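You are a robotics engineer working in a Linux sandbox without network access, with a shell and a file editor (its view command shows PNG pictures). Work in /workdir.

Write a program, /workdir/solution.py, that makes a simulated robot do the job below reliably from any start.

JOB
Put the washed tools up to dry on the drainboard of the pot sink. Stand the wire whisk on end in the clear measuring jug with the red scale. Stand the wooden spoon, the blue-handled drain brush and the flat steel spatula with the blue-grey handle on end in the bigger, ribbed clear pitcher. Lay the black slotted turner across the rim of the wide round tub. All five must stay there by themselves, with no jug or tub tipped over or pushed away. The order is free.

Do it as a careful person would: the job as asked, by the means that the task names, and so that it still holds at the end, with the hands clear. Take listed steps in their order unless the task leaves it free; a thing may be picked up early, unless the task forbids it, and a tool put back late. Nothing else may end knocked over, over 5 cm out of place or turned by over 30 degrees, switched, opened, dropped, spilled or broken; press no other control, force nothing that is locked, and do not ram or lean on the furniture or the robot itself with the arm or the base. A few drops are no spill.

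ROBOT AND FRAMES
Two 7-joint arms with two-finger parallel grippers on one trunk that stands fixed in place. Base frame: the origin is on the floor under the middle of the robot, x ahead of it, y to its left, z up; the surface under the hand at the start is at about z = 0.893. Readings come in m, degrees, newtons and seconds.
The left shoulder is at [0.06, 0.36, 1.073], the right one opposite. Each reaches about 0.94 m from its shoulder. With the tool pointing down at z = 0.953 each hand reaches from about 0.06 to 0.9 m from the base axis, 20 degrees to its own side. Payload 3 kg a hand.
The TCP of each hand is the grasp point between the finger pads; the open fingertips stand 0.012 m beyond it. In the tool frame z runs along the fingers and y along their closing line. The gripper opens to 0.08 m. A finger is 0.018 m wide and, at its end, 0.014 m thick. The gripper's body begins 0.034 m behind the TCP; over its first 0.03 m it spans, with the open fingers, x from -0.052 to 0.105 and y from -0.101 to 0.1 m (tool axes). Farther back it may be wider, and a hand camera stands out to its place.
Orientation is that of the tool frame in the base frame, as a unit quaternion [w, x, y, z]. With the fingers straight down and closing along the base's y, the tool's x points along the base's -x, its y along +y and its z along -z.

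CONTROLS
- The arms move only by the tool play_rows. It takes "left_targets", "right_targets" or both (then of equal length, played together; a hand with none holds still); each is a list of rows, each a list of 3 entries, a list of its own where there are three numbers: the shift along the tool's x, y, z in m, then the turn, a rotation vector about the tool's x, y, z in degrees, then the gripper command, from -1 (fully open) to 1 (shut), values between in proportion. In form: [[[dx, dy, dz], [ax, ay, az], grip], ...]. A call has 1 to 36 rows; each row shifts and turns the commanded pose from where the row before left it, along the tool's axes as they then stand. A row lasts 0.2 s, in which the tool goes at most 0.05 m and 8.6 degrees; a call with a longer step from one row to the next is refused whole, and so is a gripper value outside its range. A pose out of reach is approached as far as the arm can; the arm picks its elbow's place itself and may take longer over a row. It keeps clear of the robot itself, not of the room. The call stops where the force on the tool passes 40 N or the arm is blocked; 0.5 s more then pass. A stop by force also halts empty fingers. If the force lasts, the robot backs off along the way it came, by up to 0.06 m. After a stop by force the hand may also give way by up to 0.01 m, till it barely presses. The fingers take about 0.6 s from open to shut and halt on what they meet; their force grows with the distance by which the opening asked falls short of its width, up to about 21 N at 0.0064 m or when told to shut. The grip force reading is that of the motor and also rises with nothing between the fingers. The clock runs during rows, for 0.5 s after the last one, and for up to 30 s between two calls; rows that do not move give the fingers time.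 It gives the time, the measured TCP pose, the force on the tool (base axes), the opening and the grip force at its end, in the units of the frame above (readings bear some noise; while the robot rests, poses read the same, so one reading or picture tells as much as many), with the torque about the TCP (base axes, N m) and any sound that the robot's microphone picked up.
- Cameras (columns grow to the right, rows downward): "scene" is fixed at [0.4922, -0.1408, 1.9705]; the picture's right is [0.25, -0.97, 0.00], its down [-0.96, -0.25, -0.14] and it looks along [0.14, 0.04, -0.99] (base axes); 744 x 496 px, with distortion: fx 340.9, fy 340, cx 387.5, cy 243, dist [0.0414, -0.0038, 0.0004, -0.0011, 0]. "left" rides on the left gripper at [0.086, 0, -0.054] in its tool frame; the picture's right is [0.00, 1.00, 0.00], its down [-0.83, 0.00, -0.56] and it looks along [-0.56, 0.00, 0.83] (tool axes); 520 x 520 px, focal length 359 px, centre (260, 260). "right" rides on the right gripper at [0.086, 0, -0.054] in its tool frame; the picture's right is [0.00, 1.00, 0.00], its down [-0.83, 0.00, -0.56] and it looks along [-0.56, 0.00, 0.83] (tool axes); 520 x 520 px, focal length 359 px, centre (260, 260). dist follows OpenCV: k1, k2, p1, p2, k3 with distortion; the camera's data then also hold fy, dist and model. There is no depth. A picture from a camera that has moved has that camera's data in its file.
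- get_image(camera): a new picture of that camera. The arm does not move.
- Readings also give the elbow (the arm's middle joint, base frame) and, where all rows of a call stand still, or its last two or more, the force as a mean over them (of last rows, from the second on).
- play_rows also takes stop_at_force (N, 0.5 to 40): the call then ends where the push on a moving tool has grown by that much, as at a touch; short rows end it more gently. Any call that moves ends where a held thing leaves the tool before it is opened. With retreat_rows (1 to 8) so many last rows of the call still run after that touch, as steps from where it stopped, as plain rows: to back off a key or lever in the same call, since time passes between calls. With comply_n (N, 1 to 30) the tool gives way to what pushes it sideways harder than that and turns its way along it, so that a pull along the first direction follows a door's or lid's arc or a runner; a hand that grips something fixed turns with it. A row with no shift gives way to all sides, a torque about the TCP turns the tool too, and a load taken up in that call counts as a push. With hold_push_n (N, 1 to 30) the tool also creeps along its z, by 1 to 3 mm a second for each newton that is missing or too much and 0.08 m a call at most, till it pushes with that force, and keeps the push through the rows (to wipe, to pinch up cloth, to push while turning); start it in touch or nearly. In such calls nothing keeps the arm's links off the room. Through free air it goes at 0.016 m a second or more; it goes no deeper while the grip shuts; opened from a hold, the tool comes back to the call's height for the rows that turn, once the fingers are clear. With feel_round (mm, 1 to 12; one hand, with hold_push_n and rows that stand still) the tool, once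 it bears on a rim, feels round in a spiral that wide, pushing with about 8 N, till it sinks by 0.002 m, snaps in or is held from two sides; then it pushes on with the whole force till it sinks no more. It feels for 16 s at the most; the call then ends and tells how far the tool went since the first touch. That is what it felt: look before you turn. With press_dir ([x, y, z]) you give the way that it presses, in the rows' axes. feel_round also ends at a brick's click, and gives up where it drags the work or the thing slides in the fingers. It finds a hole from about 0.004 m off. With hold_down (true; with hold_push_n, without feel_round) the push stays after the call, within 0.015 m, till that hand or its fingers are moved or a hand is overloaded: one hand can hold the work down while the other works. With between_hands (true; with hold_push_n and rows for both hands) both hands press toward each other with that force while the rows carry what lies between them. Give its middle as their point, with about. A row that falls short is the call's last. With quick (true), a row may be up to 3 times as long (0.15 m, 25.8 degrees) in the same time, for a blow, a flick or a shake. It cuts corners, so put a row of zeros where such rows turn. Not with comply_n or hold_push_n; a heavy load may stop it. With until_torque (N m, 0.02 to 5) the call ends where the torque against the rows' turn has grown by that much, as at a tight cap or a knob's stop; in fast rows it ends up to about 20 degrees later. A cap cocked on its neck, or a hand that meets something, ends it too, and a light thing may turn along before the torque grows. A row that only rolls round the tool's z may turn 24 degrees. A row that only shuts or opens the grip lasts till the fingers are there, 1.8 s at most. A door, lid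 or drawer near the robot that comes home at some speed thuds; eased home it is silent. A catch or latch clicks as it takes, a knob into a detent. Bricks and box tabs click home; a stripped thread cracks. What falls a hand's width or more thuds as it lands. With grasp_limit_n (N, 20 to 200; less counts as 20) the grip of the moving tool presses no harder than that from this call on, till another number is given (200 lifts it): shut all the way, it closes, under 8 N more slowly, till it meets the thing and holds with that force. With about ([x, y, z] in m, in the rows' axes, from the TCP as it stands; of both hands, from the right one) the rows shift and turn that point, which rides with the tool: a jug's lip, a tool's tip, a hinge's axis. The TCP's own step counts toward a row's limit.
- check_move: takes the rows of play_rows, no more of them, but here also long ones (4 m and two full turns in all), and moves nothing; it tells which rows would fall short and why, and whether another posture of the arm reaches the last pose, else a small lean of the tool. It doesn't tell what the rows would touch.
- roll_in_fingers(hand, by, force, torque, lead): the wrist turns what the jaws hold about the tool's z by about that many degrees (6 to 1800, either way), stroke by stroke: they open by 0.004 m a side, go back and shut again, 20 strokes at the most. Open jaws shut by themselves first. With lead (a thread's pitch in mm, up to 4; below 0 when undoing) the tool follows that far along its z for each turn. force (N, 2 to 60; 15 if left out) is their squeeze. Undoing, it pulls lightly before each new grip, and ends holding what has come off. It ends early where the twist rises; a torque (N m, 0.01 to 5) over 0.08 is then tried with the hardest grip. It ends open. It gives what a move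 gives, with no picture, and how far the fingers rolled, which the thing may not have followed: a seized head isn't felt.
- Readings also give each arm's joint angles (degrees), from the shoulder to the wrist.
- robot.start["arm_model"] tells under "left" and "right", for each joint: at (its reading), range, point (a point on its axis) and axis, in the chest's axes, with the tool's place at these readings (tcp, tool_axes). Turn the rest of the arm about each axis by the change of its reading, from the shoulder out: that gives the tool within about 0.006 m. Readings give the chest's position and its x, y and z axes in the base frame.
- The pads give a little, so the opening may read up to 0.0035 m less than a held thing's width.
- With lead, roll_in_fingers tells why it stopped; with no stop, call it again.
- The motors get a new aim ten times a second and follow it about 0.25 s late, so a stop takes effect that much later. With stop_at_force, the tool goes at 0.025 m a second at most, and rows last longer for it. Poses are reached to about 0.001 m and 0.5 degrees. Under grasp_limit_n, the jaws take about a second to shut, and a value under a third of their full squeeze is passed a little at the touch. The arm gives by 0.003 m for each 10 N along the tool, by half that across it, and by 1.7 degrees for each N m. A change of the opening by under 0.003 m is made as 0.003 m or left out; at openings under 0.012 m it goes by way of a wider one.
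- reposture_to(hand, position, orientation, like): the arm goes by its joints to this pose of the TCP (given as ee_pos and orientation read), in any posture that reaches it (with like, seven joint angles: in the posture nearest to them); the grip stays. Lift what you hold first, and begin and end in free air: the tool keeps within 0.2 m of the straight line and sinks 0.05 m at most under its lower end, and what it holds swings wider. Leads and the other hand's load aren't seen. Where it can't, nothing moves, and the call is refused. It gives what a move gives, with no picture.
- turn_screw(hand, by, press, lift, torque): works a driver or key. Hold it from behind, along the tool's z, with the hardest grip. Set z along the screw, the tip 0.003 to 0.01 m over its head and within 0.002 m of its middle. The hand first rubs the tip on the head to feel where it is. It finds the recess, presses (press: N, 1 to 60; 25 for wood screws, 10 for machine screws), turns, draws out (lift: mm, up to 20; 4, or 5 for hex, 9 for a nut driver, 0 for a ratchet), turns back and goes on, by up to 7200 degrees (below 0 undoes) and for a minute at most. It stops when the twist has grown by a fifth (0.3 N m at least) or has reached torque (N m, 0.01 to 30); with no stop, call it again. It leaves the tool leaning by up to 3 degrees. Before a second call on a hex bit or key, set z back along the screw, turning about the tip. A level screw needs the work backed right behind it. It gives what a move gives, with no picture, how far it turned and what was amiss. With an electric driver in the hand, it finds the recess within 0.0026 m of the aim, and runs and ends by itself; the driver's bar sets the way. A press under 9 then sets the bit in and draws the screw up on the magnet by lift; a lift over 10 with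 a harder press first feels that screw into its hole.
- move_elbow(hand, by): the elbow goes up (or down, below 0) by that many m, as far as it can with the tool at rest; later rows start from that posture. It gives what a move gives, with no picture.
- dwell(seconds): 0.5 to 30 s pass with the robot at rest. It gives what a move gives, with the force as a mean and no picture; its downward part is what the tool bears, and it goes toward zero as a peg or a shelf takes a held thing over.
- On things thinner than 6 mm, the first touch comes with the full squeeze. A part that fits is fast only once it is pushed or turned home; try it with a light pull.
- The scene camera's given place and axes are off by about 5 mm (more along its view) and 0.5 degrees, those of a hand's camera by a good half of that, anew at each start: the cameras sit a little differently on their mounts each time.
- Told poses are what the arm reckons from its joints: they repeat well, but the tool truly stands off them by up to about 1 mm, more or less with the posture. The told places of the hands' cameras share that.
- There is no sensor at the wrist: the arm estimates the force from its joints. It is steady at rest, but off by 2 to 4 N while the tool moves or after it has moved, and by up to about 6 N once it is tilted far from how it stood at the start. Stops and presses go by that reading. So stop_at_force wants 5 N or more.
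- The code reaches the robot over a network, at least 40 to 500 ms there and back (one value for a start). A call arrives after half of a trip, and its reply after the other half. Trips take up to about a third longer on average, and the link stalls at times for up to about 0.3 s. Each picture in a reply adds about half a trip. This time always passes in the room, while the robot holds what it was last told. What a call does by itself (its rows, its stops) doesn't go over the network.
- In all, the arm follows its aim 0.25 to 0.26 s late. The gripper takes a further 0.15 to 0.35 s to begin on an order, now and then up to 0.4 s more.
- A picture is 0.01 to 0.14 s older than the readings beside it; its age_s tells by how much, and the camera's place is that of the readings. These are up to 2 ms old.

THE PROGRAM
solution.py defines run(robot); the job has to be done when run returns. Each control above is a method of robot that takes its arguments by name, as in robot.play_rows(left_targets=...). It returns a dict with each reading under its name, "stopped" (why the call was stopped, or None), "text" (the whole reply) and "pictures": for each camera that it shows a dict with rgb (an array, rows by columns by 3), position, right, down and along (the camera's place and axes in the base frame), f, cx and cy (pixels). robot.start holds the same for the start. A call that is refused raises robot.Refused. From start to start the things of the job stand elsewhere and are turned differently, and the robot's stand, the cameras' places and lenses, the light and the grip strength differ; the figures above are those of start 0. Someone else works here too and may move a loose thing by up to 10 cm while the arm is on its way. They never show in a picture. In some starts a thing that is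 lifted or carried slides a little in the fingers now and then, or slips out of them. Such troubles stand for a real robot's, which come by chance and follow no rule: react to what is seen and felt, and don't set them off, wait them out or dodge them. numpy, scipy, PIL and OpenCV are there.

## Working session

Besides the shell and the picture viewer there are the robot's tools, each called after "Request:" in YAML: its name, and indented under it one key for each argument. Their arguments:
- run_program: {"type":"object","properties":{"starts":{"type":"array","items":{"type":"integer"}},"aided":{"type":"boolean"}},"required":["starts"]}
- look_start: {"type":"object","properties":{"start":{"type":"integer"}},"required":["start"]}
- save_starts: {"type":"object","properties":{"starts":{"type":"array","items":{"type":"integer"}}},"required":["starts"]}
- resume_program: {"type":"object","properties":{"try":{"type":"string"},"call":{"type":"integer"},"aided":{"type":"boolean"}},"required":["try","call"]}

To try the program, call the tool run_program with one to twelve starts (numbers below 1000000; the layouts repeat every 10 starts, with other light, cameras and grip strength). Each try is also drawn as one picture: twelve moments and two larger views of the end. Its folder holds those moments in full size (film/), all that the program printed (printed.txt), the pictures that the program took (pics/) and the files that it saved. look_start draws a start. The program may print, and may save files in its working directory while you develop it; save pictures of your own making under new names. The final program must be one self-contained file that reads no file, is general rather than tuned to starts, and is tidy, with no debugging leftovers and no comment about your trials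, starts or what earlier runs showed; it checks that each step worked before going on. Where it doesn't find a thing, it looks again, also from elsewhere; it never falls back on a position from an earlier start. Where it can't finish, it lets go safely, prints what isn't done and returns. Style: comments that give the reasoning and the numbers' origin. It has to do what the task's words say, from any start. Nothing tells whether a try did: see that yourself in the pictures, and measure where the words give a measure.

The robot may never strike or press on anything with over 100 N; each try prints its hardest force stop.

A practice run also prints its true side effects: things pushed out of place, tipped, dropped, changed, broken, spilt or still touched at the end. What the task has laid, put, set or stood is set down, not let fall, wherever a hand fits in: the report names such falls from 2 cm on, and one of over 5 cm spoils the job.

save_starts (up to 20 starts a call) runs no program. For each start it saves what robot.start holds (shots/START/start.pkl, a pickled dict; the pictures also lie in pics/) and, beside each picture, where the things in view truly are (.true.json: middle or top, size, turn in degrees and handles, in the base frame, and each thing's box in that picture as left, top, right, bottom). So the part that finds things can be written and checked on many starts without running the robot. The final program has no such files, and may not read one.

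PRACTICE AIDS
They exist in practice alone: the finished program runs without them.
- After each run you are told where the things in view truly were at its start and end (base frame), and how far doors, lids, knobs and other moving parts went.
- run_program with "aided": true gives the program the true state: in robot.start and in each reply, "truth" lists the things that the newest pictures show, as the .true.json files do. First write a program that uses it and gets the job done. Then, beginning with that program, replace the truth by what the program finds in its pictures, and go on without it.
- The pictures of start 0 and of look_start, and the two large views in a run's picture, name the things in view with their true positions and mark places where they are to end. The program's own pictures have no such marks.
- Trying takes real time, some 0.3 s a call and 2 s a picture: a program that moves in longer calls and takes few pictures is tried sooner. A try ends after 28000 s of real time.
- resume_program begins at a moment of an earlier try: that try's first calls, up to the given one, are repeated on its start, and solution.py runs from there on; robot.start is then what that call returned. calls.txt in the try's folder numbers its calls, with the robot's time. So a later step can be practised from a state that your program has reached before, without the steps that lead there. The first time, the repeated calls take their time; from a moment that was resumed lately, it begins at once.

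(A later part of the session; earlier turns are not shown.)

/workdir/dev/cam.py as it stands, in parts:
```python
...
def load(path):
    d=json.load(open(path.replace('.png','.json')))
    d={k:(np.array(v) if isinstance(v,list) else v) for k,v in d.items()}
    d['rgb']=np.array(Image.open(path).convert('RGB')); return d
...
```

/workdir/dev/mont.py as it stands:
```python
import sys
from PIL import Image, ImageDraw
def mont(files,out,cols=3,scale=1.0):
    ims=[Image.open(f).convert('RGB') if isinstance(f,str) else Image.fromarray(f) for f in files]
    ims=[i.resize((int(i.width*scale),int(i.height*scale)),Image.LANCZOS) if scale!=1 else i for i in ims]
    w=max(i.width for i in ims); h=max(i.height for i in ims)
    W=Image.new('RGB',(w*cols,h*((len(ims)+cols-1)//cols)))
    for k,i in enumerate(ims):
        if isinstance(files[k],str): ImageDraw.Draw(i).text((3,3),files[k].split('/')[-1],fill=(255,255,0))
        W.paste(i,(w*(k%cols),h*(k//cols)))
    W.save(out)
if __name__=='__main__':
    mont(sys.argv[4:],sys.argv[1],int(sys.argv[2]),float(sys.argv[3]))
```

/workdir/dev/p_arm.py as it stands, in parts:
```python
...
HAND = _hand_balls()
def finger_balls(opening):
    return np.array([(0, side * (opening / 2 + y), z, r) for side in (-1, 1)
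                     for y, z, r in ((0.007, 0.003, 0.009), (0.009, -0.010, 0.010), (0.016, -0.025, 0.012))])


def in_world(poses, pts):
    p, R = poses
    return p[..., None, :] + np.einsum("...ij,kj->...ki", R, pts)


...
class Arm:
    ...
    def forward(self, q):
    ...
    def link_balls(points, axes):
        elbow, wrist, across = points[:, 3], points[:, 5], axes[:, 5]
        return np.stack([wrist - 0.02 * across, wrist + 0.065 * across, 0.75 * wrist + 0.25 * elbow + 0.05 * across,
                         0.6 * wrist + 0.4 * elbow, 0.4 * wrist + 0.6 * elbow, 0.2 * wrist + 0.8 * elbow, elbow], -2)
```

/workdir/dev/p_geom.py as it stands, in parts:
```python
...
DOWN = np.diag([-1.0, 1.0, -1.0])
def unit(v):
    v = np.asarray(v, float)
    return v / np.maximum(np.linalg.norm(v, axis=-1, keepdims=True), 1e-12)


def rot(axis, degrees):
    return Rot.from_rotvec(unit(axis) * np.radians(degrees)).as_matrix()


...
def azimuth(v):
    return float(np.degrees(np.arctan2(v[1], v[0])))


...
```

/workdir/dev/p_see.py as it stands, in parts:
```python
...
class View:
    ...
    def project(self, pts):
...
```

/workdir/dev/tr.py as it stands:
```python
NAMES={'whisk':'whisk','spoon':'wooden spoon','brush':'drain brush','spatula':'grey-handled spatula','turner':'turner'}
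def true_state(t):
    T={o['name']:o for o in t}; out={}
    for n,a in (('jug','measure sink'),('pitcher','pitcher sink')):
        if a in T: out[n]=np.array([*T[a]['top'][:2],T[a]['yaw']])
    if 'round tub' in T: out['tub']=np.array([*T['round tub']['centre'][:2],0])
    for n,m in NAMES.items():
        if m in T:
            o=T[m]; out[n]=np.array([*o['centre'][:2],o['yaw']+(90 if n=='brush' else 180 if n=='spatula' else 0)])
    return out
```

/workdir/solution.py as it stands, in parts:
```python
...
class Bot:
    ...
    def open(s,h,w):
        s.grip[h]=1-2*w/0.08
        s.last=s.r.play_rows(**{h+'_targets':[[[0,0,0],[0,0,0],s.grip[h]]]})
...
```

View /tmp/m.png

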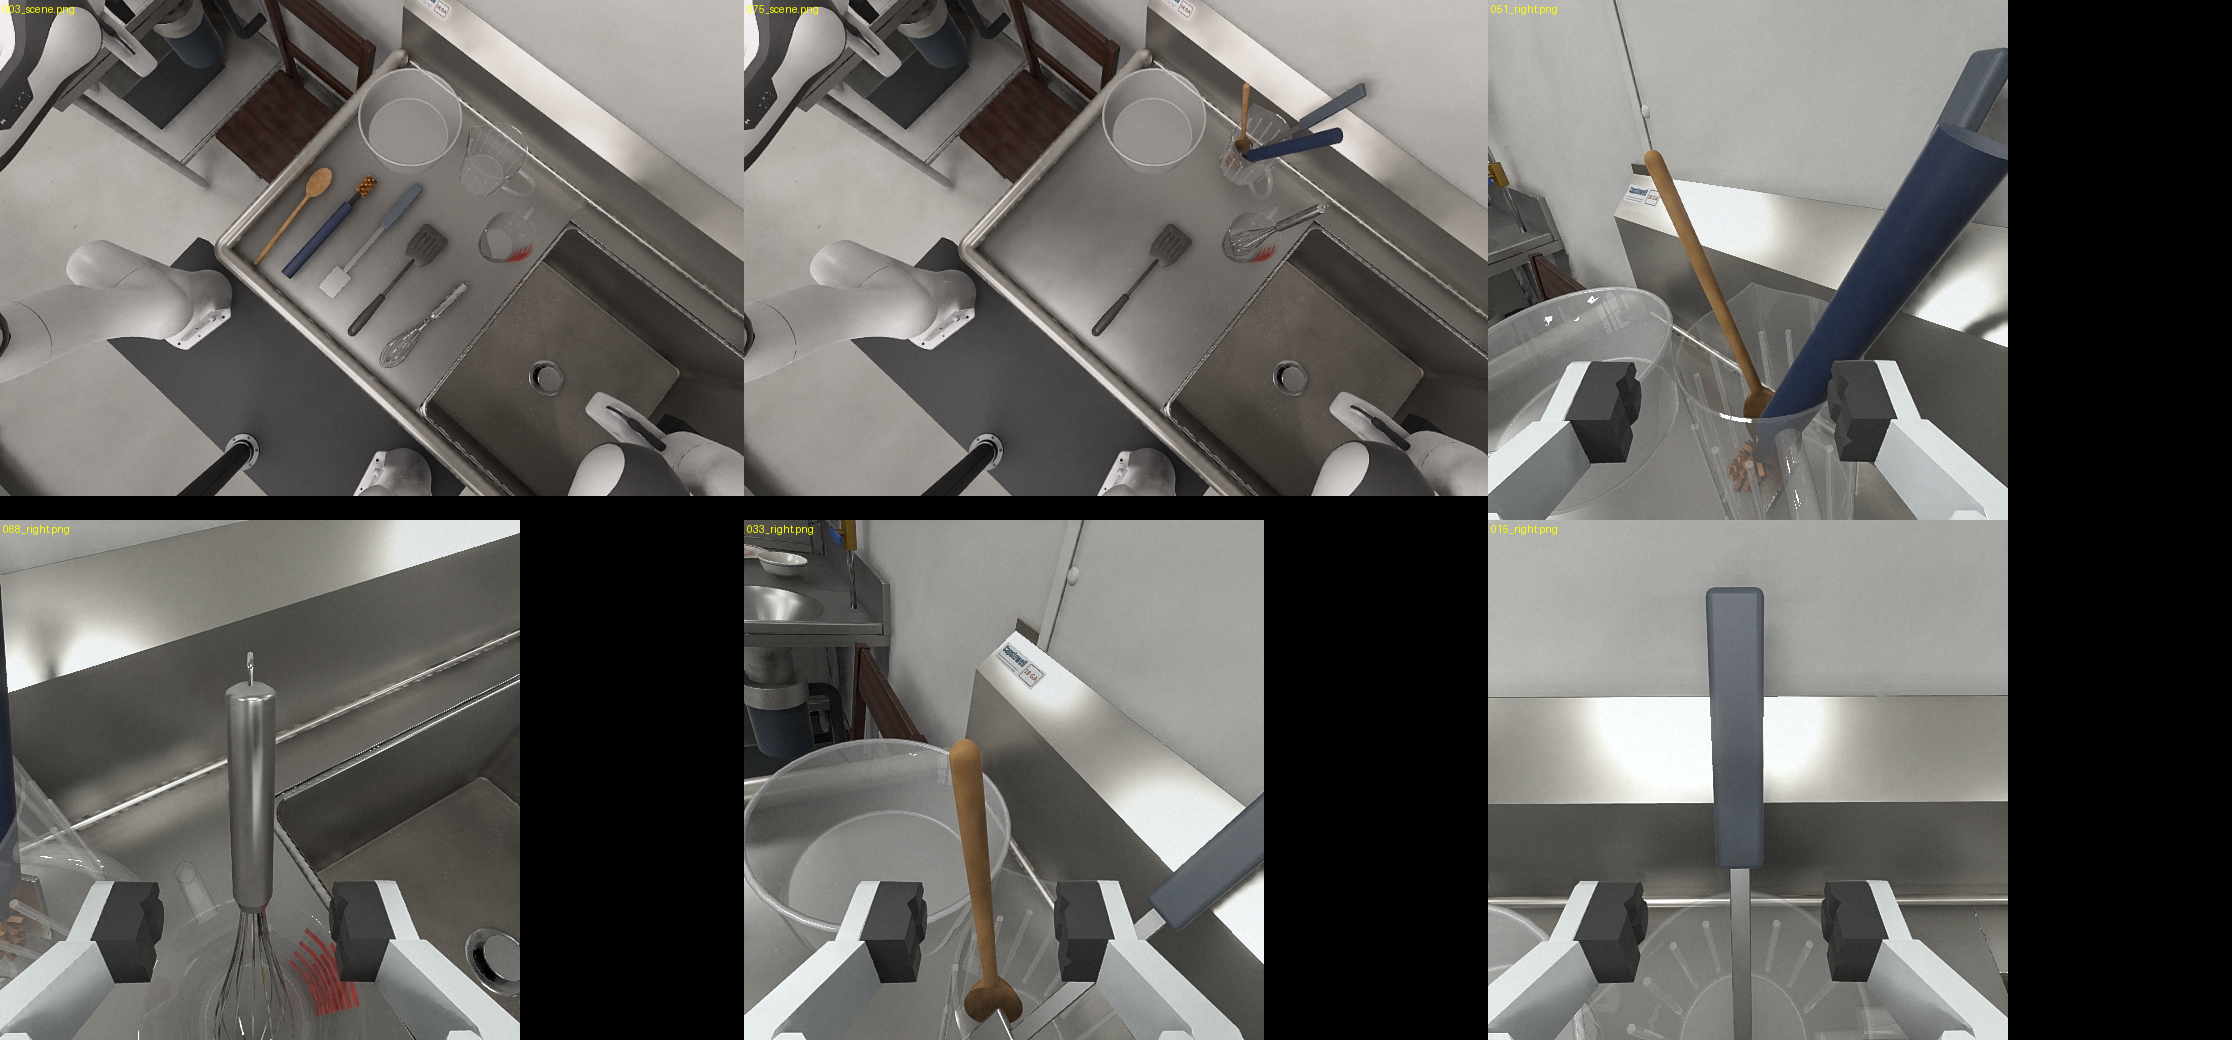

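```bash
cd /workdir; cat > /tmp/s.py <<'E'
import pickle,numpy as np
for s in range(0,20,2):
    st=pickle.load(open(f'/workdir/shots/{s}/start.pkl','rb'))
    print(s,st['left_ee_pos'],st['right_ee_pos'],np.round(st['right_joint angles']),np.round(st['pictures']['scene']['position'],2),st['chest position'])
print(st['arm_model']['right']['range'],st['arm_model']['left']['range'])
E
python3 /tmp/s.py
cat > dev/e4.py <<'E'

import pickle
CAMERA=np.array([0.086,0,-0.054])
def looking(camera,target):
    ray=unit(np.subtract(target,camera))
    R=rot(Z,azimuth(ray))@rot(Y,34.2-np.degrees(np.arccos(-ray[2])))@DOWN
    return camera-R@CAMERA,R
def quat(R): return np.roll(Rot.from_matrix(R).as_quat(),1).tolist()
def run(robot):
    def shot(tag,last):
        rs=[robot.get_image(camera=c) for c in ('scene','left','right')]
        pickle.dump(dict(tag=tag,last={k:v for k,v in last.items() if k not in('pictures','text')},pics={c:r['pictures'][c] for c,r in zip(('scene','left','right'),rs)},truth=robot.start['truth'],start={k:v for k,v in robot.start.items() if k!='pictures'}),open(f'look_{tag}.pkl','wb'))
    for h,sg in (('left',1),('right',-1)):
        p,R=looking(np.array([0.46,sg*0.56,1.42]),(0.62,sg*0.02,0.93))
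        last=robot.reposture_to(hand=h,position=p.tolist(),orientation=quat(R),like=[0,-25,sg*10,95,0,100,-sg*70])
        print(h,last['clock'],last[h+'_joint angles'],last[h+'_elbow'],last[h+'_ee_pos'])
    shot('home',last)
E
cat dev/p_geom.py dev/e4.py > solution.py
```

```text
0 [0.5534, 0.1253, 1.1987] [0.5868, -0.3304, 1.2479] [ 2. -6.  1. 99.  0. 86.  3.] [ 0.49 -0.14  1.97] [-0.0, 0.0001, 1.0731]
2 [0.6136, 0.1795, 1.1583] [0.507, -0.321, 1.1559] [ -0. -20.   5. 127.   2.  73.   4.] [ 0.46 -0.29  1.89] [-0.0, -0.0, 1.073]
4 [0.5313, 0.346, 1.1897] [0.5468, -0.1871, 1.2322] [ 14.  -8.   5. 104.   1.  84.  19.] [0.78 0.25 1.98] [-0.0001, 0.0, 1.0729]
6 [0.5167, 0.243, 1.1516] [0.5619, -0.1972, 1.2059] [ 12.  -6.   5. 106.   1.  80.  18.] [0.48 0.04 1.93] [0.0, 0.0, 1.073]
8 [0.6188, 0.2046, 1.1734] [0.6498, -0.2094, 1.1783] [10.  8.  5. 92. -1. 80. 15.] [0.41 0.16 2.32] [0.0, -0.0001, 1.0731]
10 [0.5524, 0.1524, 1.2243] [0.5059, -0.2925, 1.1883] [  4. -20.   4. 122.   2.  78.   7.] [0.14 0.01 2.25] [-0.0001, -0.0, 1.0729]
12 [0.5855, 0.1439, 1.2194] [0.598, -0.251, 1.1536] [  6.  -2.   5. 109.   0.  73.  11.] [0.83 0.07 1.9 ] [-0.0, 0.0002, 1.0729]
14 [0.6351, 0.2687, 1.2388] [0.4924, -0.1982, 1.2398] [  8. -18.  10. 113.   3.  85.  18.] [0.47 0.02 2.  ] [-0.0001, 0.0, 1.0732]
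16 [0.5783, 0.251, 1.197] [0.5209, -0.1719, 1.1422] [ 16. -11.   6. 120.   1.  71.  21.] [0.48 0.03 1.93] [-0.0001, 0.0, 1.073]
18 [0.5615, 0.2195, 1.2384] [0.4906, -0.1907, 1.1798] [ 11. -18.   9. 122.   3.  76.  19.] [0.61 0.09 1.97] [0.0, 0.0, 1.073]
[[-164.0, 164.0], [-99.0, 99.0], [-164.0, 164.0], [6.0, 174.0], [-164.0, 164.0], [-33.0, 179.0], [-209.0, 119.0]] [[-164.0, 164.0], [-99.0, 99.0], [-164.0, 164.0], [6.0, 174.0], [-164.0, 164.0], [-33.0, 179.0], [-209.0, 119.0]]
```

Request:
run_program:
  starts: [20,21]
  aided: true

```text
start 20: the program ran to its end; ended at 6 s after 5 calls; force stops 0; side effects: turner lies in round tub, not on its rim; picture: runs/005_start20/film.png
truly, at the start (base frame, m): whisk middle [0.48, -0.26, 0.92], turned 0.0 degrees; measure sink top [0.7, -0.299, 0.897], turned 93.0 degrees; wooden spoon middle [0.481, 0.166, 0.901], turned -174.0 degrees; pitcher sink top [0.86, -0.261, 0.897], turned -6.0 degrees; drain brush middle [0.52, 0.09, 0.908], turned -90.0 degrees; grey-handled spatula middle [0.567, -0.01, 0.898], turned 0.0 degrees; turner middle [0.52, -0.12, 0.903], turned 0.0 degrees; round tub middle [0.83, 0.1, 0.947], turned -90.0 degrees; measuring jug middle [0.699, -0.273, 0.961], turned 93.0 degrees; pitcher middle [0.892, -0.264, 0.977], turned -6.0 degrees
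truly, at the end (base frame, m): whisk middle [0.48, -0.26, 0.92], turned 0.0 degrees; measure sink top [0.7, -0.299, 0.897], turned 93.0 degrees; wooden spoon middle [0.481, 0.166, 0.901], turned -174.0 degrees; pitcher sink top [0.86, -0.261, 0.897], turned -6.0 degrees; drain brush middle [0.52, 0.09, 0.908], turned -90.0 degrees; grey-handled spatula middle [0.567, -0.01, 0.898], turned 0.0 degrees; turner middle [0.52, -0.12, 0.903], turned 0.0 degrees; round tub middle [0.83, 0.1, 0.947], turned -90.0 degrees
left 3.2 [-9.5, -13.0, -9.8, 86.0, 13.1, 107.1, -88.7] [0.066, 0.3751, 1.399] [0.4875, 0.4671, 1.3892]
right 5.8 [43.8, -22.6, -47.0, 86.3, -2.0, 105.7, -75.7] [0.0519, -0.4522, 1.3859] [0.4873, -0.4674, 1.3901]

start 21: the program ran to its end; ended at 7 s after 5 calls; force stops 0; side effects: turner lies in round tub, not on its rim; picture: runs/005_start21/film.png
truly, at the start (base frame, m): whisk middle [0.393, -0.14, 0.92], turned 173.0 degrees; measure sink top [0.65, -0.15, 0.897], turned 0.0 degrees; wooden spoon middle [0.378, 0.279, 0.901], turned 5.0 degrees; pitcher sink top [0.77, -0.01, 0.897], turned -90.0 degrees; drain brush middle [0.42, 0.19, 0.908], turned -90.0 degrees; grey-handled spatula middle [0.467, 0.09, 0.898], turned 0.0 degrees; turner middle [0.42, -0.02, 0.903], turned 0.0 degrees; round tub middle [0.73, 0.2, 0.947], turned -90.0 degrees; measuring jug middle [0.676, -0.15, 0.961], turned 0.0 degrees; pitcher middle [0.77, -0.042, 0.977], turned -90.0 degrees
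truly, at the end (base frame, m): whisk middle [0.393, -0.14, 0.92], turned 173.0 degrees; measure sink top [0.65, -0.15, 0.897], turned 0.0 degrees; wooden spoon middle [0.378, 0.279, 0.901], turned 5.0 degrees; pitcher sink top [0.77, -0.01, 0.897], turned -90.0 degrees; drain brush middle [0.42, 0.19, 0.908], turned -90.0 degrees; grey-handled spatula middle [0.467, 0.09, 0.898], turned 0.0 degrees; turner middle [0.42, -0.02, 0.903], turned 0.0 degrees; round tub middle [0.73, 0.2, 0.947], turned -90.0 degrees; left swing spout middle [0.694, -0.812, 1.261], turned to 0.0 degrees (shut -15.0, open 110.0)
truly, parts that move: left swing spout turns from -15 (shut) to 110 (open) degrees: 0 at the start, 0 to 0 on the way, 0 at the end
left 3.0 [-8.2, -13.2, -10.9, 86.1, 12.9, 107.0, -88.8] [0.064, 0.3762, 1.3989] [0.4871, 0.4669, 1.3897]
right 6.2 [44.2, -22.6, -47.3, 86.2, -2.0, 105.7, -75.7] [0.0519, -0.4521, 1.3861] [0.4878, -0.4672, 1.3897]
```

```bash
cd /workdir; ls runs/005_start20/pics; python3 dev/mont.py /tmp/m.png 3 1 runs/005_start2{0,1}/pics/00[1-9]*.png
```

```text
000_left.json
000_left.png
000_right.json
000_right.png
000_scene.json
000_scene.png
004_scene.json
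004_scene.png
005_left.json
005_left.png
006_right.json
006_right.png
```

View /tmp/m.png

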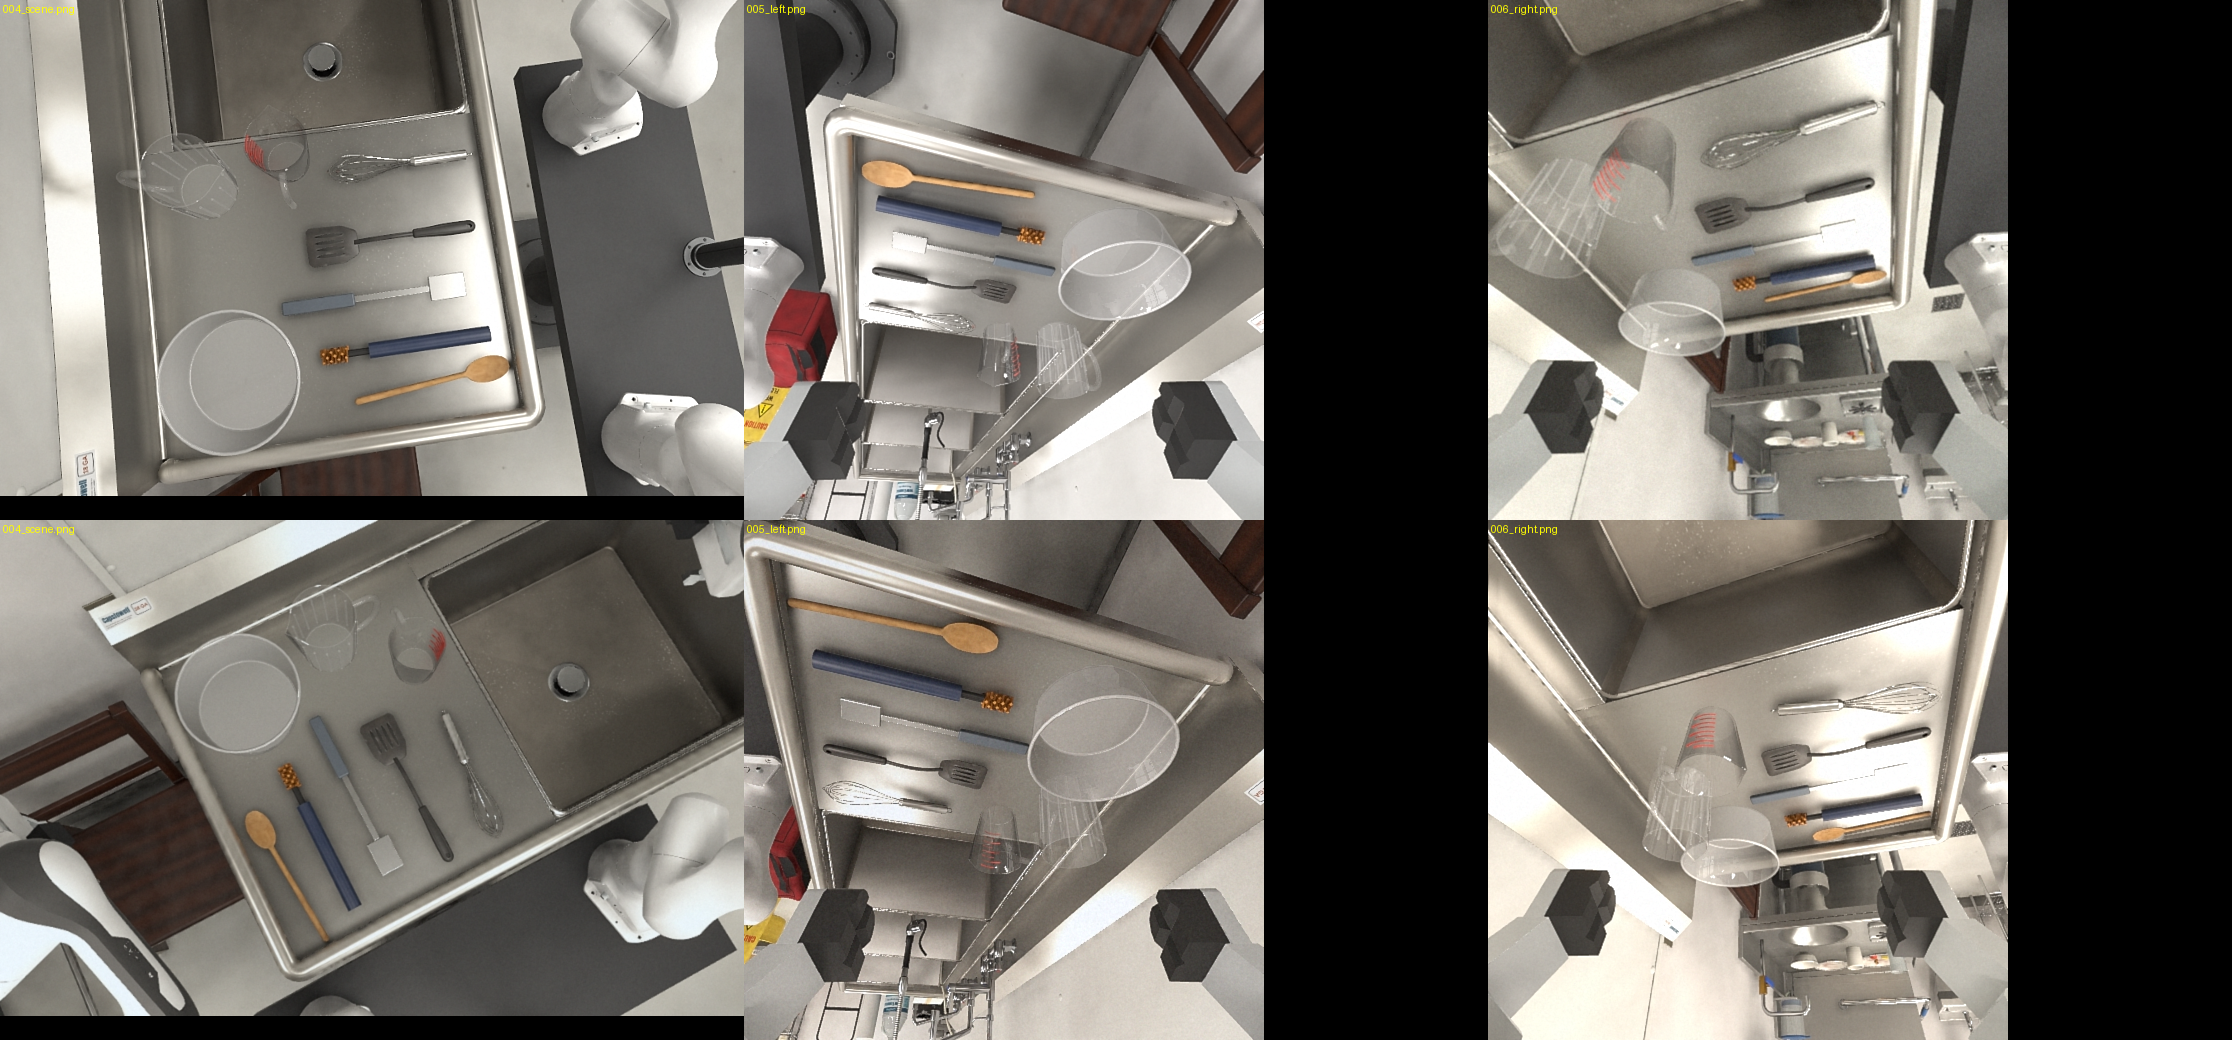

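```bash
cd /workdir; sed -i 's/like=\[0,-25,sg\*10,95,0,100,-sg\*70\]/like=[-9,-13,-10,86,13,107,-88]/; s/^        print(h,last.*$//' dev/e4.py; cat dev/p_geom.py dev/e4.py > solution.py
```

```text
(no output)
```

Request:
run_program:
  starts: [22,23,24,25,26,27,28,29]
  aided: true

```text
start 22: the program ran to its end; ended at 7 s after 5 calls; force stops 0; side effects: turner lies in round tub, not on its rim; picture: runs/006_start22/film.png
truly, at the start (base frame, m): whisk middle [0.519, -0.242, 0.92], turned 3.0 degrees; wooden spoon middle [0.52, 0.18, 0.901], turned 0.0 degrees; drain brush middle [0.52, 0.09, 0.908], turned -90.0 degrees; grey-handled spatula middle [0.567, -0.01, 0.898], turned 0.0 degrees; turner middle [0.52, -0.12, 0.903], turned 0.0 degrees; round tub middle [0.83, 0.1, 0.947], turned -90.0 degrees; measuring jug middle [0.776, -0.25, 0.961], turned 0.0 degrees; pitcher middle [0.87, -0.142, 0.977], turned -90.0 degrees
truly, at the end (base frame, m): whisk middle [0.519, -0.242, 0.92], turned 3.0 degrees; measure sink top [0.75, -0.25, 0.897], turned 0.0 degrees; wooden spoon middle [0.52, 0.18, 0.901], turned 0.0 degrees; pitcher sink top [0.87, -0.11, 0.897], turned -90.0 degrees; drain brush middle [0.52, 0.09, 0.908], turned -90.0 degrees; grey-handled spatula middle [0.567, -0.01, 0.898], turned 0.0 degrees; turner middle [0.52, -0.12, 0.903], turned 0.0 degrees; round tub middle [0.83, 0.1, 0.947], turned -90.0 degrees

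start 23: the program ran to its end; ended at 9 s after 5 calls; force stops 0; side effects: turner lies in round tub, not on its rim; picture: runs/006_start23/film.png
truly, at the start (base frame, m): whisk middle [0.438, -0.293, 0.92], turned 18.0 degrees; measure sink top [0.7, -0.25, 0.897], turned 0.0 degrees; wooden spoon middle [0.438, 0.157, 0.901], turned -2.0 degrees; pitcher sink top [0.82, -0.11, 0.897], turned -90.0 degrees; drain brush middle [0.47, 0.09, 0.908], turned -90.0 degrees; grey-handled spatula middle [0.517, -0.01, 0.898], turned 0.0 degrees; turner middle [0.521, -0.112, 0.903], turned 175.0 degrees; round tub middle [0.78, 0.1, 0.947], turned -90.0 degrees; measuring jug middle [0.726, -0.25, 0.961], turned 0.0 degrees; pitcher middle [0.82, -0.142, 0.977], turned -90.0 degrees
truly, at the end (base frame, m): whisk middle [0.438, -0.293, 0.92], turned 18.0 degrees; measure sink top [0.7, -0.25, 0.897], turned 0.0 degrees; wooden spoon middle [0.438, 0.157, 0.901], turned -2.0 degrees; pitcher sink top [0.82, -0.11, 0.897], turned -90.0 degrees; drain brush middle [0.47, 0.09, 0.908], turned -90.0 degrees; grey-handled spatula middle [0.517, -0.01, 0.898], turned 0.0 degrees; turner middle [0.521, -0.112, 0.903], turned 175.0 degrees; round tub middle [0.78, 0.1, 0.947], turned -90.0 degrees

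start 24: the program ran to its end; ended at 7 s after 5 calls; force stops 0; side effects: turner lies in round tub, not on its rim; picture: runs/006_start24/film.png
truly, at the start (base frame, m): whisk middle [0.48, -0.16, 0.92], turned 0.0 degrees; measure sink top [0.75, -0.15, 0.897], turned 0.0 degrees; wooden spoon middle [0.52, 0.28, 0.901], turned 0.0 degrees; pitcher sink top [0.87, -0.01, 0.897], turned -90.0 degrees; drain brush middle [0.517, 0.215, 0.908], turned -88.0 degrees; grey-handled spatula middle [0.567, 0.09, 0.898], turned 0.0 degrees; turner middle [0.544, -0.034, 0.903], turned -178.0 degrees; round tub middle [0.875, 0.2, 0.947], turned 1.0 degrees; measuring jug middle [0.776, -0.15, 0.961], turned 0.0 degrees; pitcher middle [0.87, -0.042, 0.977], turned -90.0 degrees
truly, at the end (base frame, m): whisk middle [0.48, -0.16, 0.92], turned 0.0 degrees; measure sink top [0.75, -0.15, 0.897], turned 0.0 degrees; wooden spoon middle [0.52, 0.28, 0.901], turned 0.0 degrees; pitcher sink top [0.87, -0.01, 0.897], turned -90.0 degrees; drain brush middle [0.517, 0.215, 0.908], turned -88.0 degrees; grey-handled spatula middle [0.567, 0.09, 0.898], turned 0.0 degrees; turner middle [0.544, -0.034, 0.903], turned -178.0 degrees; round tub middle [0.875, 0.2, 0.947], turned 1.0 degrees

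start 25: the program ran to its end; ended at 8 s after 5 calls; force stops 0; side effects: turner lies in round tub, not on its rim; picture: runs/006_start25/film.png
truly, at the start (base frame, m): whisk middle [0.379, -0.159, 0.92], turned 180.0 degrees; measure sink top [0.65, -0.2, 0.897], turned 0.0 degrees; wooden spoon middle [0.42, 0.23, 0.901], turned 0.0 degrees; pitcher sink top [0.77, -0.06, 0.897], turned -90.0 degrees; drain brush middle [0.42, 0.14, 0.908], turned -90.0 degrees; grey-handled spatula middle [0.467, 0.04, 0.898], turned 0.0 degrees; turner middle [0.471, -0.048, 0.903], turned 179.0 degrees; round tub middle [0.73, 0.15, 0.947], turned -90.0 degrees; measuring jug middle [0.676, -0.2, 0.961], turned 0.0 degrees; pitcher middle [0.77, -0.092, 0.977], turned -90.0 degrees
truly, at the end (base frame, m): whisk middle [0.379, -0.159, 0.92], turned 180.0 degrees; measure sink top [0.65, -0.2, 0.897], turned 0.0 degrees; wooden spoon middle [0.42, 0.23, 0.901], turned 0.0 degrees; pitcher sink top [0.77, -0.06, 0.897], turned -90.0 degrees; drain brush middle [0.42, 0.14, 0.908], turned -90.0 degrees; grey-handled spatula middle [0.467, 0.04, 0.898], turned 0.0 degrees; turner middle [0.471, -0.048, 0.903], turned 179.0 degrees; round tub middle [0.73, 0.15, 0.947], turned -90.0 degrees

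start 26: the program ran to its end; ended at 6 s after 5 calls; force stops 0; side effects: turner lies in round tub, not on its rim; picture: runs/006_start26/film.png
truly, at the start (base frame, m): whisk middle [0.44, -0.187, 0.92], turned -180.0 degrees; measure sink top [0.7, -0.2, 0.897], turned 0.0 degrees; wooden spoon middle [0.484, 0.226, 0.901], turned -179.0 degrees; pitcher sink top [0.82, -0.06, 0.897], turned -90.0 degrees; drain brush middle [0.47, 0.14, 0.908], turned -90.0 degrees; grey-handled spatula middle [0.517, 0.04, 0.898], turned 0.0 degrees; turner middle [0.47, -0.07, 0.903], turned 0.0 degrees; round tub middle [0.78, 0.15, 0.947], turned -90.0 degrees; measuring jug middle [0.726, -0.2, 0.961], turned 0.0 degrees; pitcher middle [0.82, -0.092, 0.977], turned -90.0 degrees
truly, at the end (base frame, m): whisk middle [0.44, -0.187, 0.92], turned -180.0 degrees; measure sink top [0.7, -0.2, 0.897], turned 0.0 degrees; wooden spoon middle [0.484, 0.226, 0.901], turned -179.0 degrees; pitcher sink top [0.82, -0.06, 0.897], turned -90.0 degrees; drain brush middle [0.47, 0.14, 0.908], turned -90.0 degrees; grey-handled spatula middle [0.517, 0.04, 0.898], turned 0.0 degrees; turner middle [0.47, -0.07, 0.903], turned 0.0 degrees; round tub middle [0.78, 0.15, 0.947], turned -90.0 degrees

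start 27: the program ran to its end; ended at 7 s after 5 calls; force stops 0; side effects: turner lies in round tub, not on its rim; picture: runs/006_start27/film.png
truly, at the start (base frame, m): whisk middle [0.43, -0.21, 0.92], turned 0.0 degrees; measure sink top [0.7, -0.2, 0.897], turned 0.0 degrees; wooden spoon middle [0.47, 0.23, 0.901], turned 0.0 degrees; pitcher sink top [0.82, -0.06, 0.897], turned -90.0 degrees; drain brush middle [0.47, 0.14, 0.908], turned -90.0 degrees; grey-handled spatula middle [0.517, 0.04, 0.898], turned 0.0 degrees; turner middle [0.44, -0.063, 0.903], turned -173.0 degrees; round tub middle [0.78, 0.15, 0.947], turned -90.0 degrees; measuring jug middle [0.726, -0.2, 0.961], turned 0.0 degrees; pitcher middle [0.82, -0.092, 0.977], turned -90.0 degrees
truly, at the end (base frame, m): whisk middle [0.43, -0.21, 0.92], turned 0.0 degrees; measure sink top [0.7, -0.2, 0.897], turned 0.0 degrees; wooden spoon middle [0.47, 0.23, 0.901], turned 0.0 degrees; pitcher sink top [0.82, -0.06, 0.897], turned -90.0 degrees; drain brush middle [0.47, 0.14, 0.908], turned -90.0 degrees; grey-handled spatula middle [0.517, 0.04, 0.898], turned 0.0 degrees; turner middle [0.44, -0.063, 0.903], turned -173.0 degrees; round tub middle [0.78, 0.15, 0.947], turned -90.0 degrees

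start 28: the program ran to its end; ended at 6 s after 5 calls; force stops 0; side effects: turner lies in round tub, not on its rim; picture: runs/006_start28/film.png
truly, at the start (base frame, m): whisk middle [0.373, -0.237, 0.92], turned -4.0 degrees; measure sink top [0.65, -0.2, 0.897], turned 0.0 degrees; wooden spoon middle [0.42, 0.23, 0.901], turned 0.0 degrees; pitcher sink top [0.77, -0.06, 0.897], turned -90.0 degrees; drain brush middle [0.42, 0.14, 0.908], turned -90.0 degrees; grey-handled spatula middle [0.467, 0.04, 0.898], turned 0.0 degrees; turner middle [0.444, -0.067, 0.903], turned -8.0 degrees; round tub middle [0.73, 0.15, 0.947], turned -90.0 degrees; measuring jug middle [0.676, -0.2, 0.961], turned 0.0 degrees; pitcher middle [0.77, -0.092, 0.977], turned -90.0 degrees
truly, at the end (base frame, m): whisk middle [0.373, -0.237, 0.92], turned -4.0 degrees; measure sink top [0.65, -0.2, 0.897], turned 0.0 degrees; wooden spoon middle [0.42, 0.23, 0.901], turned 0.0 degrees; pitcher sink top [0.77, -0.06, 0.897], turned -90.0 degrees; drain brush middle [0.42, 0.14, 0.908], turned -90.0 degrees; grey-handled spatula middle [0.467, 0.04, 0.898], turned 0.0 degrees; turner middle [0.444, -0.067, 0.903], turned -8.0 degrees; round tub middle [0.73, 0.15, 0.947], turned -90.0 degrees

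start 29: the program ran to its end; ended at 7 s after 5 calls; force stops 0; side effects: turner lies in round tub, not on its rim; picture: runs/006_start29/film.png
truly, at the start (base frame, m): whisk middle [0.38, -0.21, 0.92], turned 0.0 degrees; measure sink top [0.618, -0.181, 0.897], turned -88.0 degrees; wooden spoon middle [0.42, 0.23, 0.901], turned 0.0 degrees; pitcher sink top [0.77, -0.06, 0.897], turned -90.0 degrees; drain brush middle [0.42, 0.14, 0.908], turned -90.0 degrees; grey-handled spatula middle [0.467, 0.04, 0.898], turned 0.0 degrees; turner middle [0.42, -0.07, 0.903], turned 0.0 degrees; round tub middle [0.73, 0.15, 0.947], turned -90.0 degrees; measuring jug middle [0.619, -0.207, 0.961], turned -88.0 degrees; pitcher middle [0.77, -0.092, 0.977], turned -90.0 degrees
truly, at the end (base frame, m): whisk middle [0.38, -0.21, 0.92], turned 0.0 degrees; measure sink top [0.618, -0.181, 0.897], turned -88.0 degrees; wooden spoon middle [0.42, 0.23, 0.901], turned 0.0 degrees; pitcher sink top [0.77, -0.06, 0.897], turned -90.0 degrees; drain brush middle [0.42, 0.14, 0.908], turned -90.0 degrees; grey-handled spatula middle [0.467, 0.04, 0.898], turned 0.0 degrees; turner middle [0.42, -0.07, 0.903], turned 0.0 degrees; round tub middle [0.73, 0.15, 0.947], turned -90.0 degrees
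```

```bash
cd /workdir; cat > dev/off.py <<'E'
import sys,pickle,json,time,glob
def load(*fs): exec(''.join(open('/workdir/dev/'+f).read() for f in fs),globals())
load('p_geom.py','p_arm.py','p_see.py','tr.py')
np.set_printoptions(linewidth=200,suppress=True,precision=3)
def robot_balls(start,last):
    out=[]
    for h in ('left','right'):
        arm=Arm(start,h); p,R,pts,ax=arm.forward(np.radians(last[h+'_joint angles'])[None]); hb=np.vstack([HAND,finger_balls(last[h+'_opening'])])
        out+=[np.c_[in_world((p[0],R[0]),hb[:,:3]),hb[:,3]],np.c_[arm.link_balls(pts,ax)[0],Arm.LINK_RADII]]
    return np.vstack(out)
def homes():
    for f in sorted(glob.glob('/workdir/runs/00[56]_*/look_home.pkl')):
        d=pickle.load(open(f,'rb')); s=int(f.split('start')[1].split('/')[0])
        T=true_state(json.load(open(f'/workdir/shots/{s%10}/pics/000_scene.true.json'))['things']); T.update(true_state(d['truth']))
        yield s,d,T
E
cat > /tmp/t.py <<'E'
exec(open('/workdir/dev/off.py').read())
rows=[]
for s,d,T in homes():
    if s not in (20,22,23,25,28): continue
    row=[]
    for c in ('scene','left','right'):
        v=View(d['pics'][c],robot_balls(d['start'],d['last'])); u,w=v.project(np.array([*T['whisk'][:2],0.91])).astype(int)
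        cut=lambda im:cv2.resize(cv2.getRectSubPix(im,(200,200),(float(u),float(w))),(300,300))
        row+=[cut(d['pics'][c]['rgb'][...,::-1].copy()),cv2.cvtColor(cut((v.maps['wire']*255).astype(np.uint8)),cv2.COLOR_GRAY2BGR)]
    rows.append(np.hstack(row))
cv2.imwrite('/tmp/m.png',np.vstack(rows))
E
python3 /tmp/t.py
```

```text
(no output)
```

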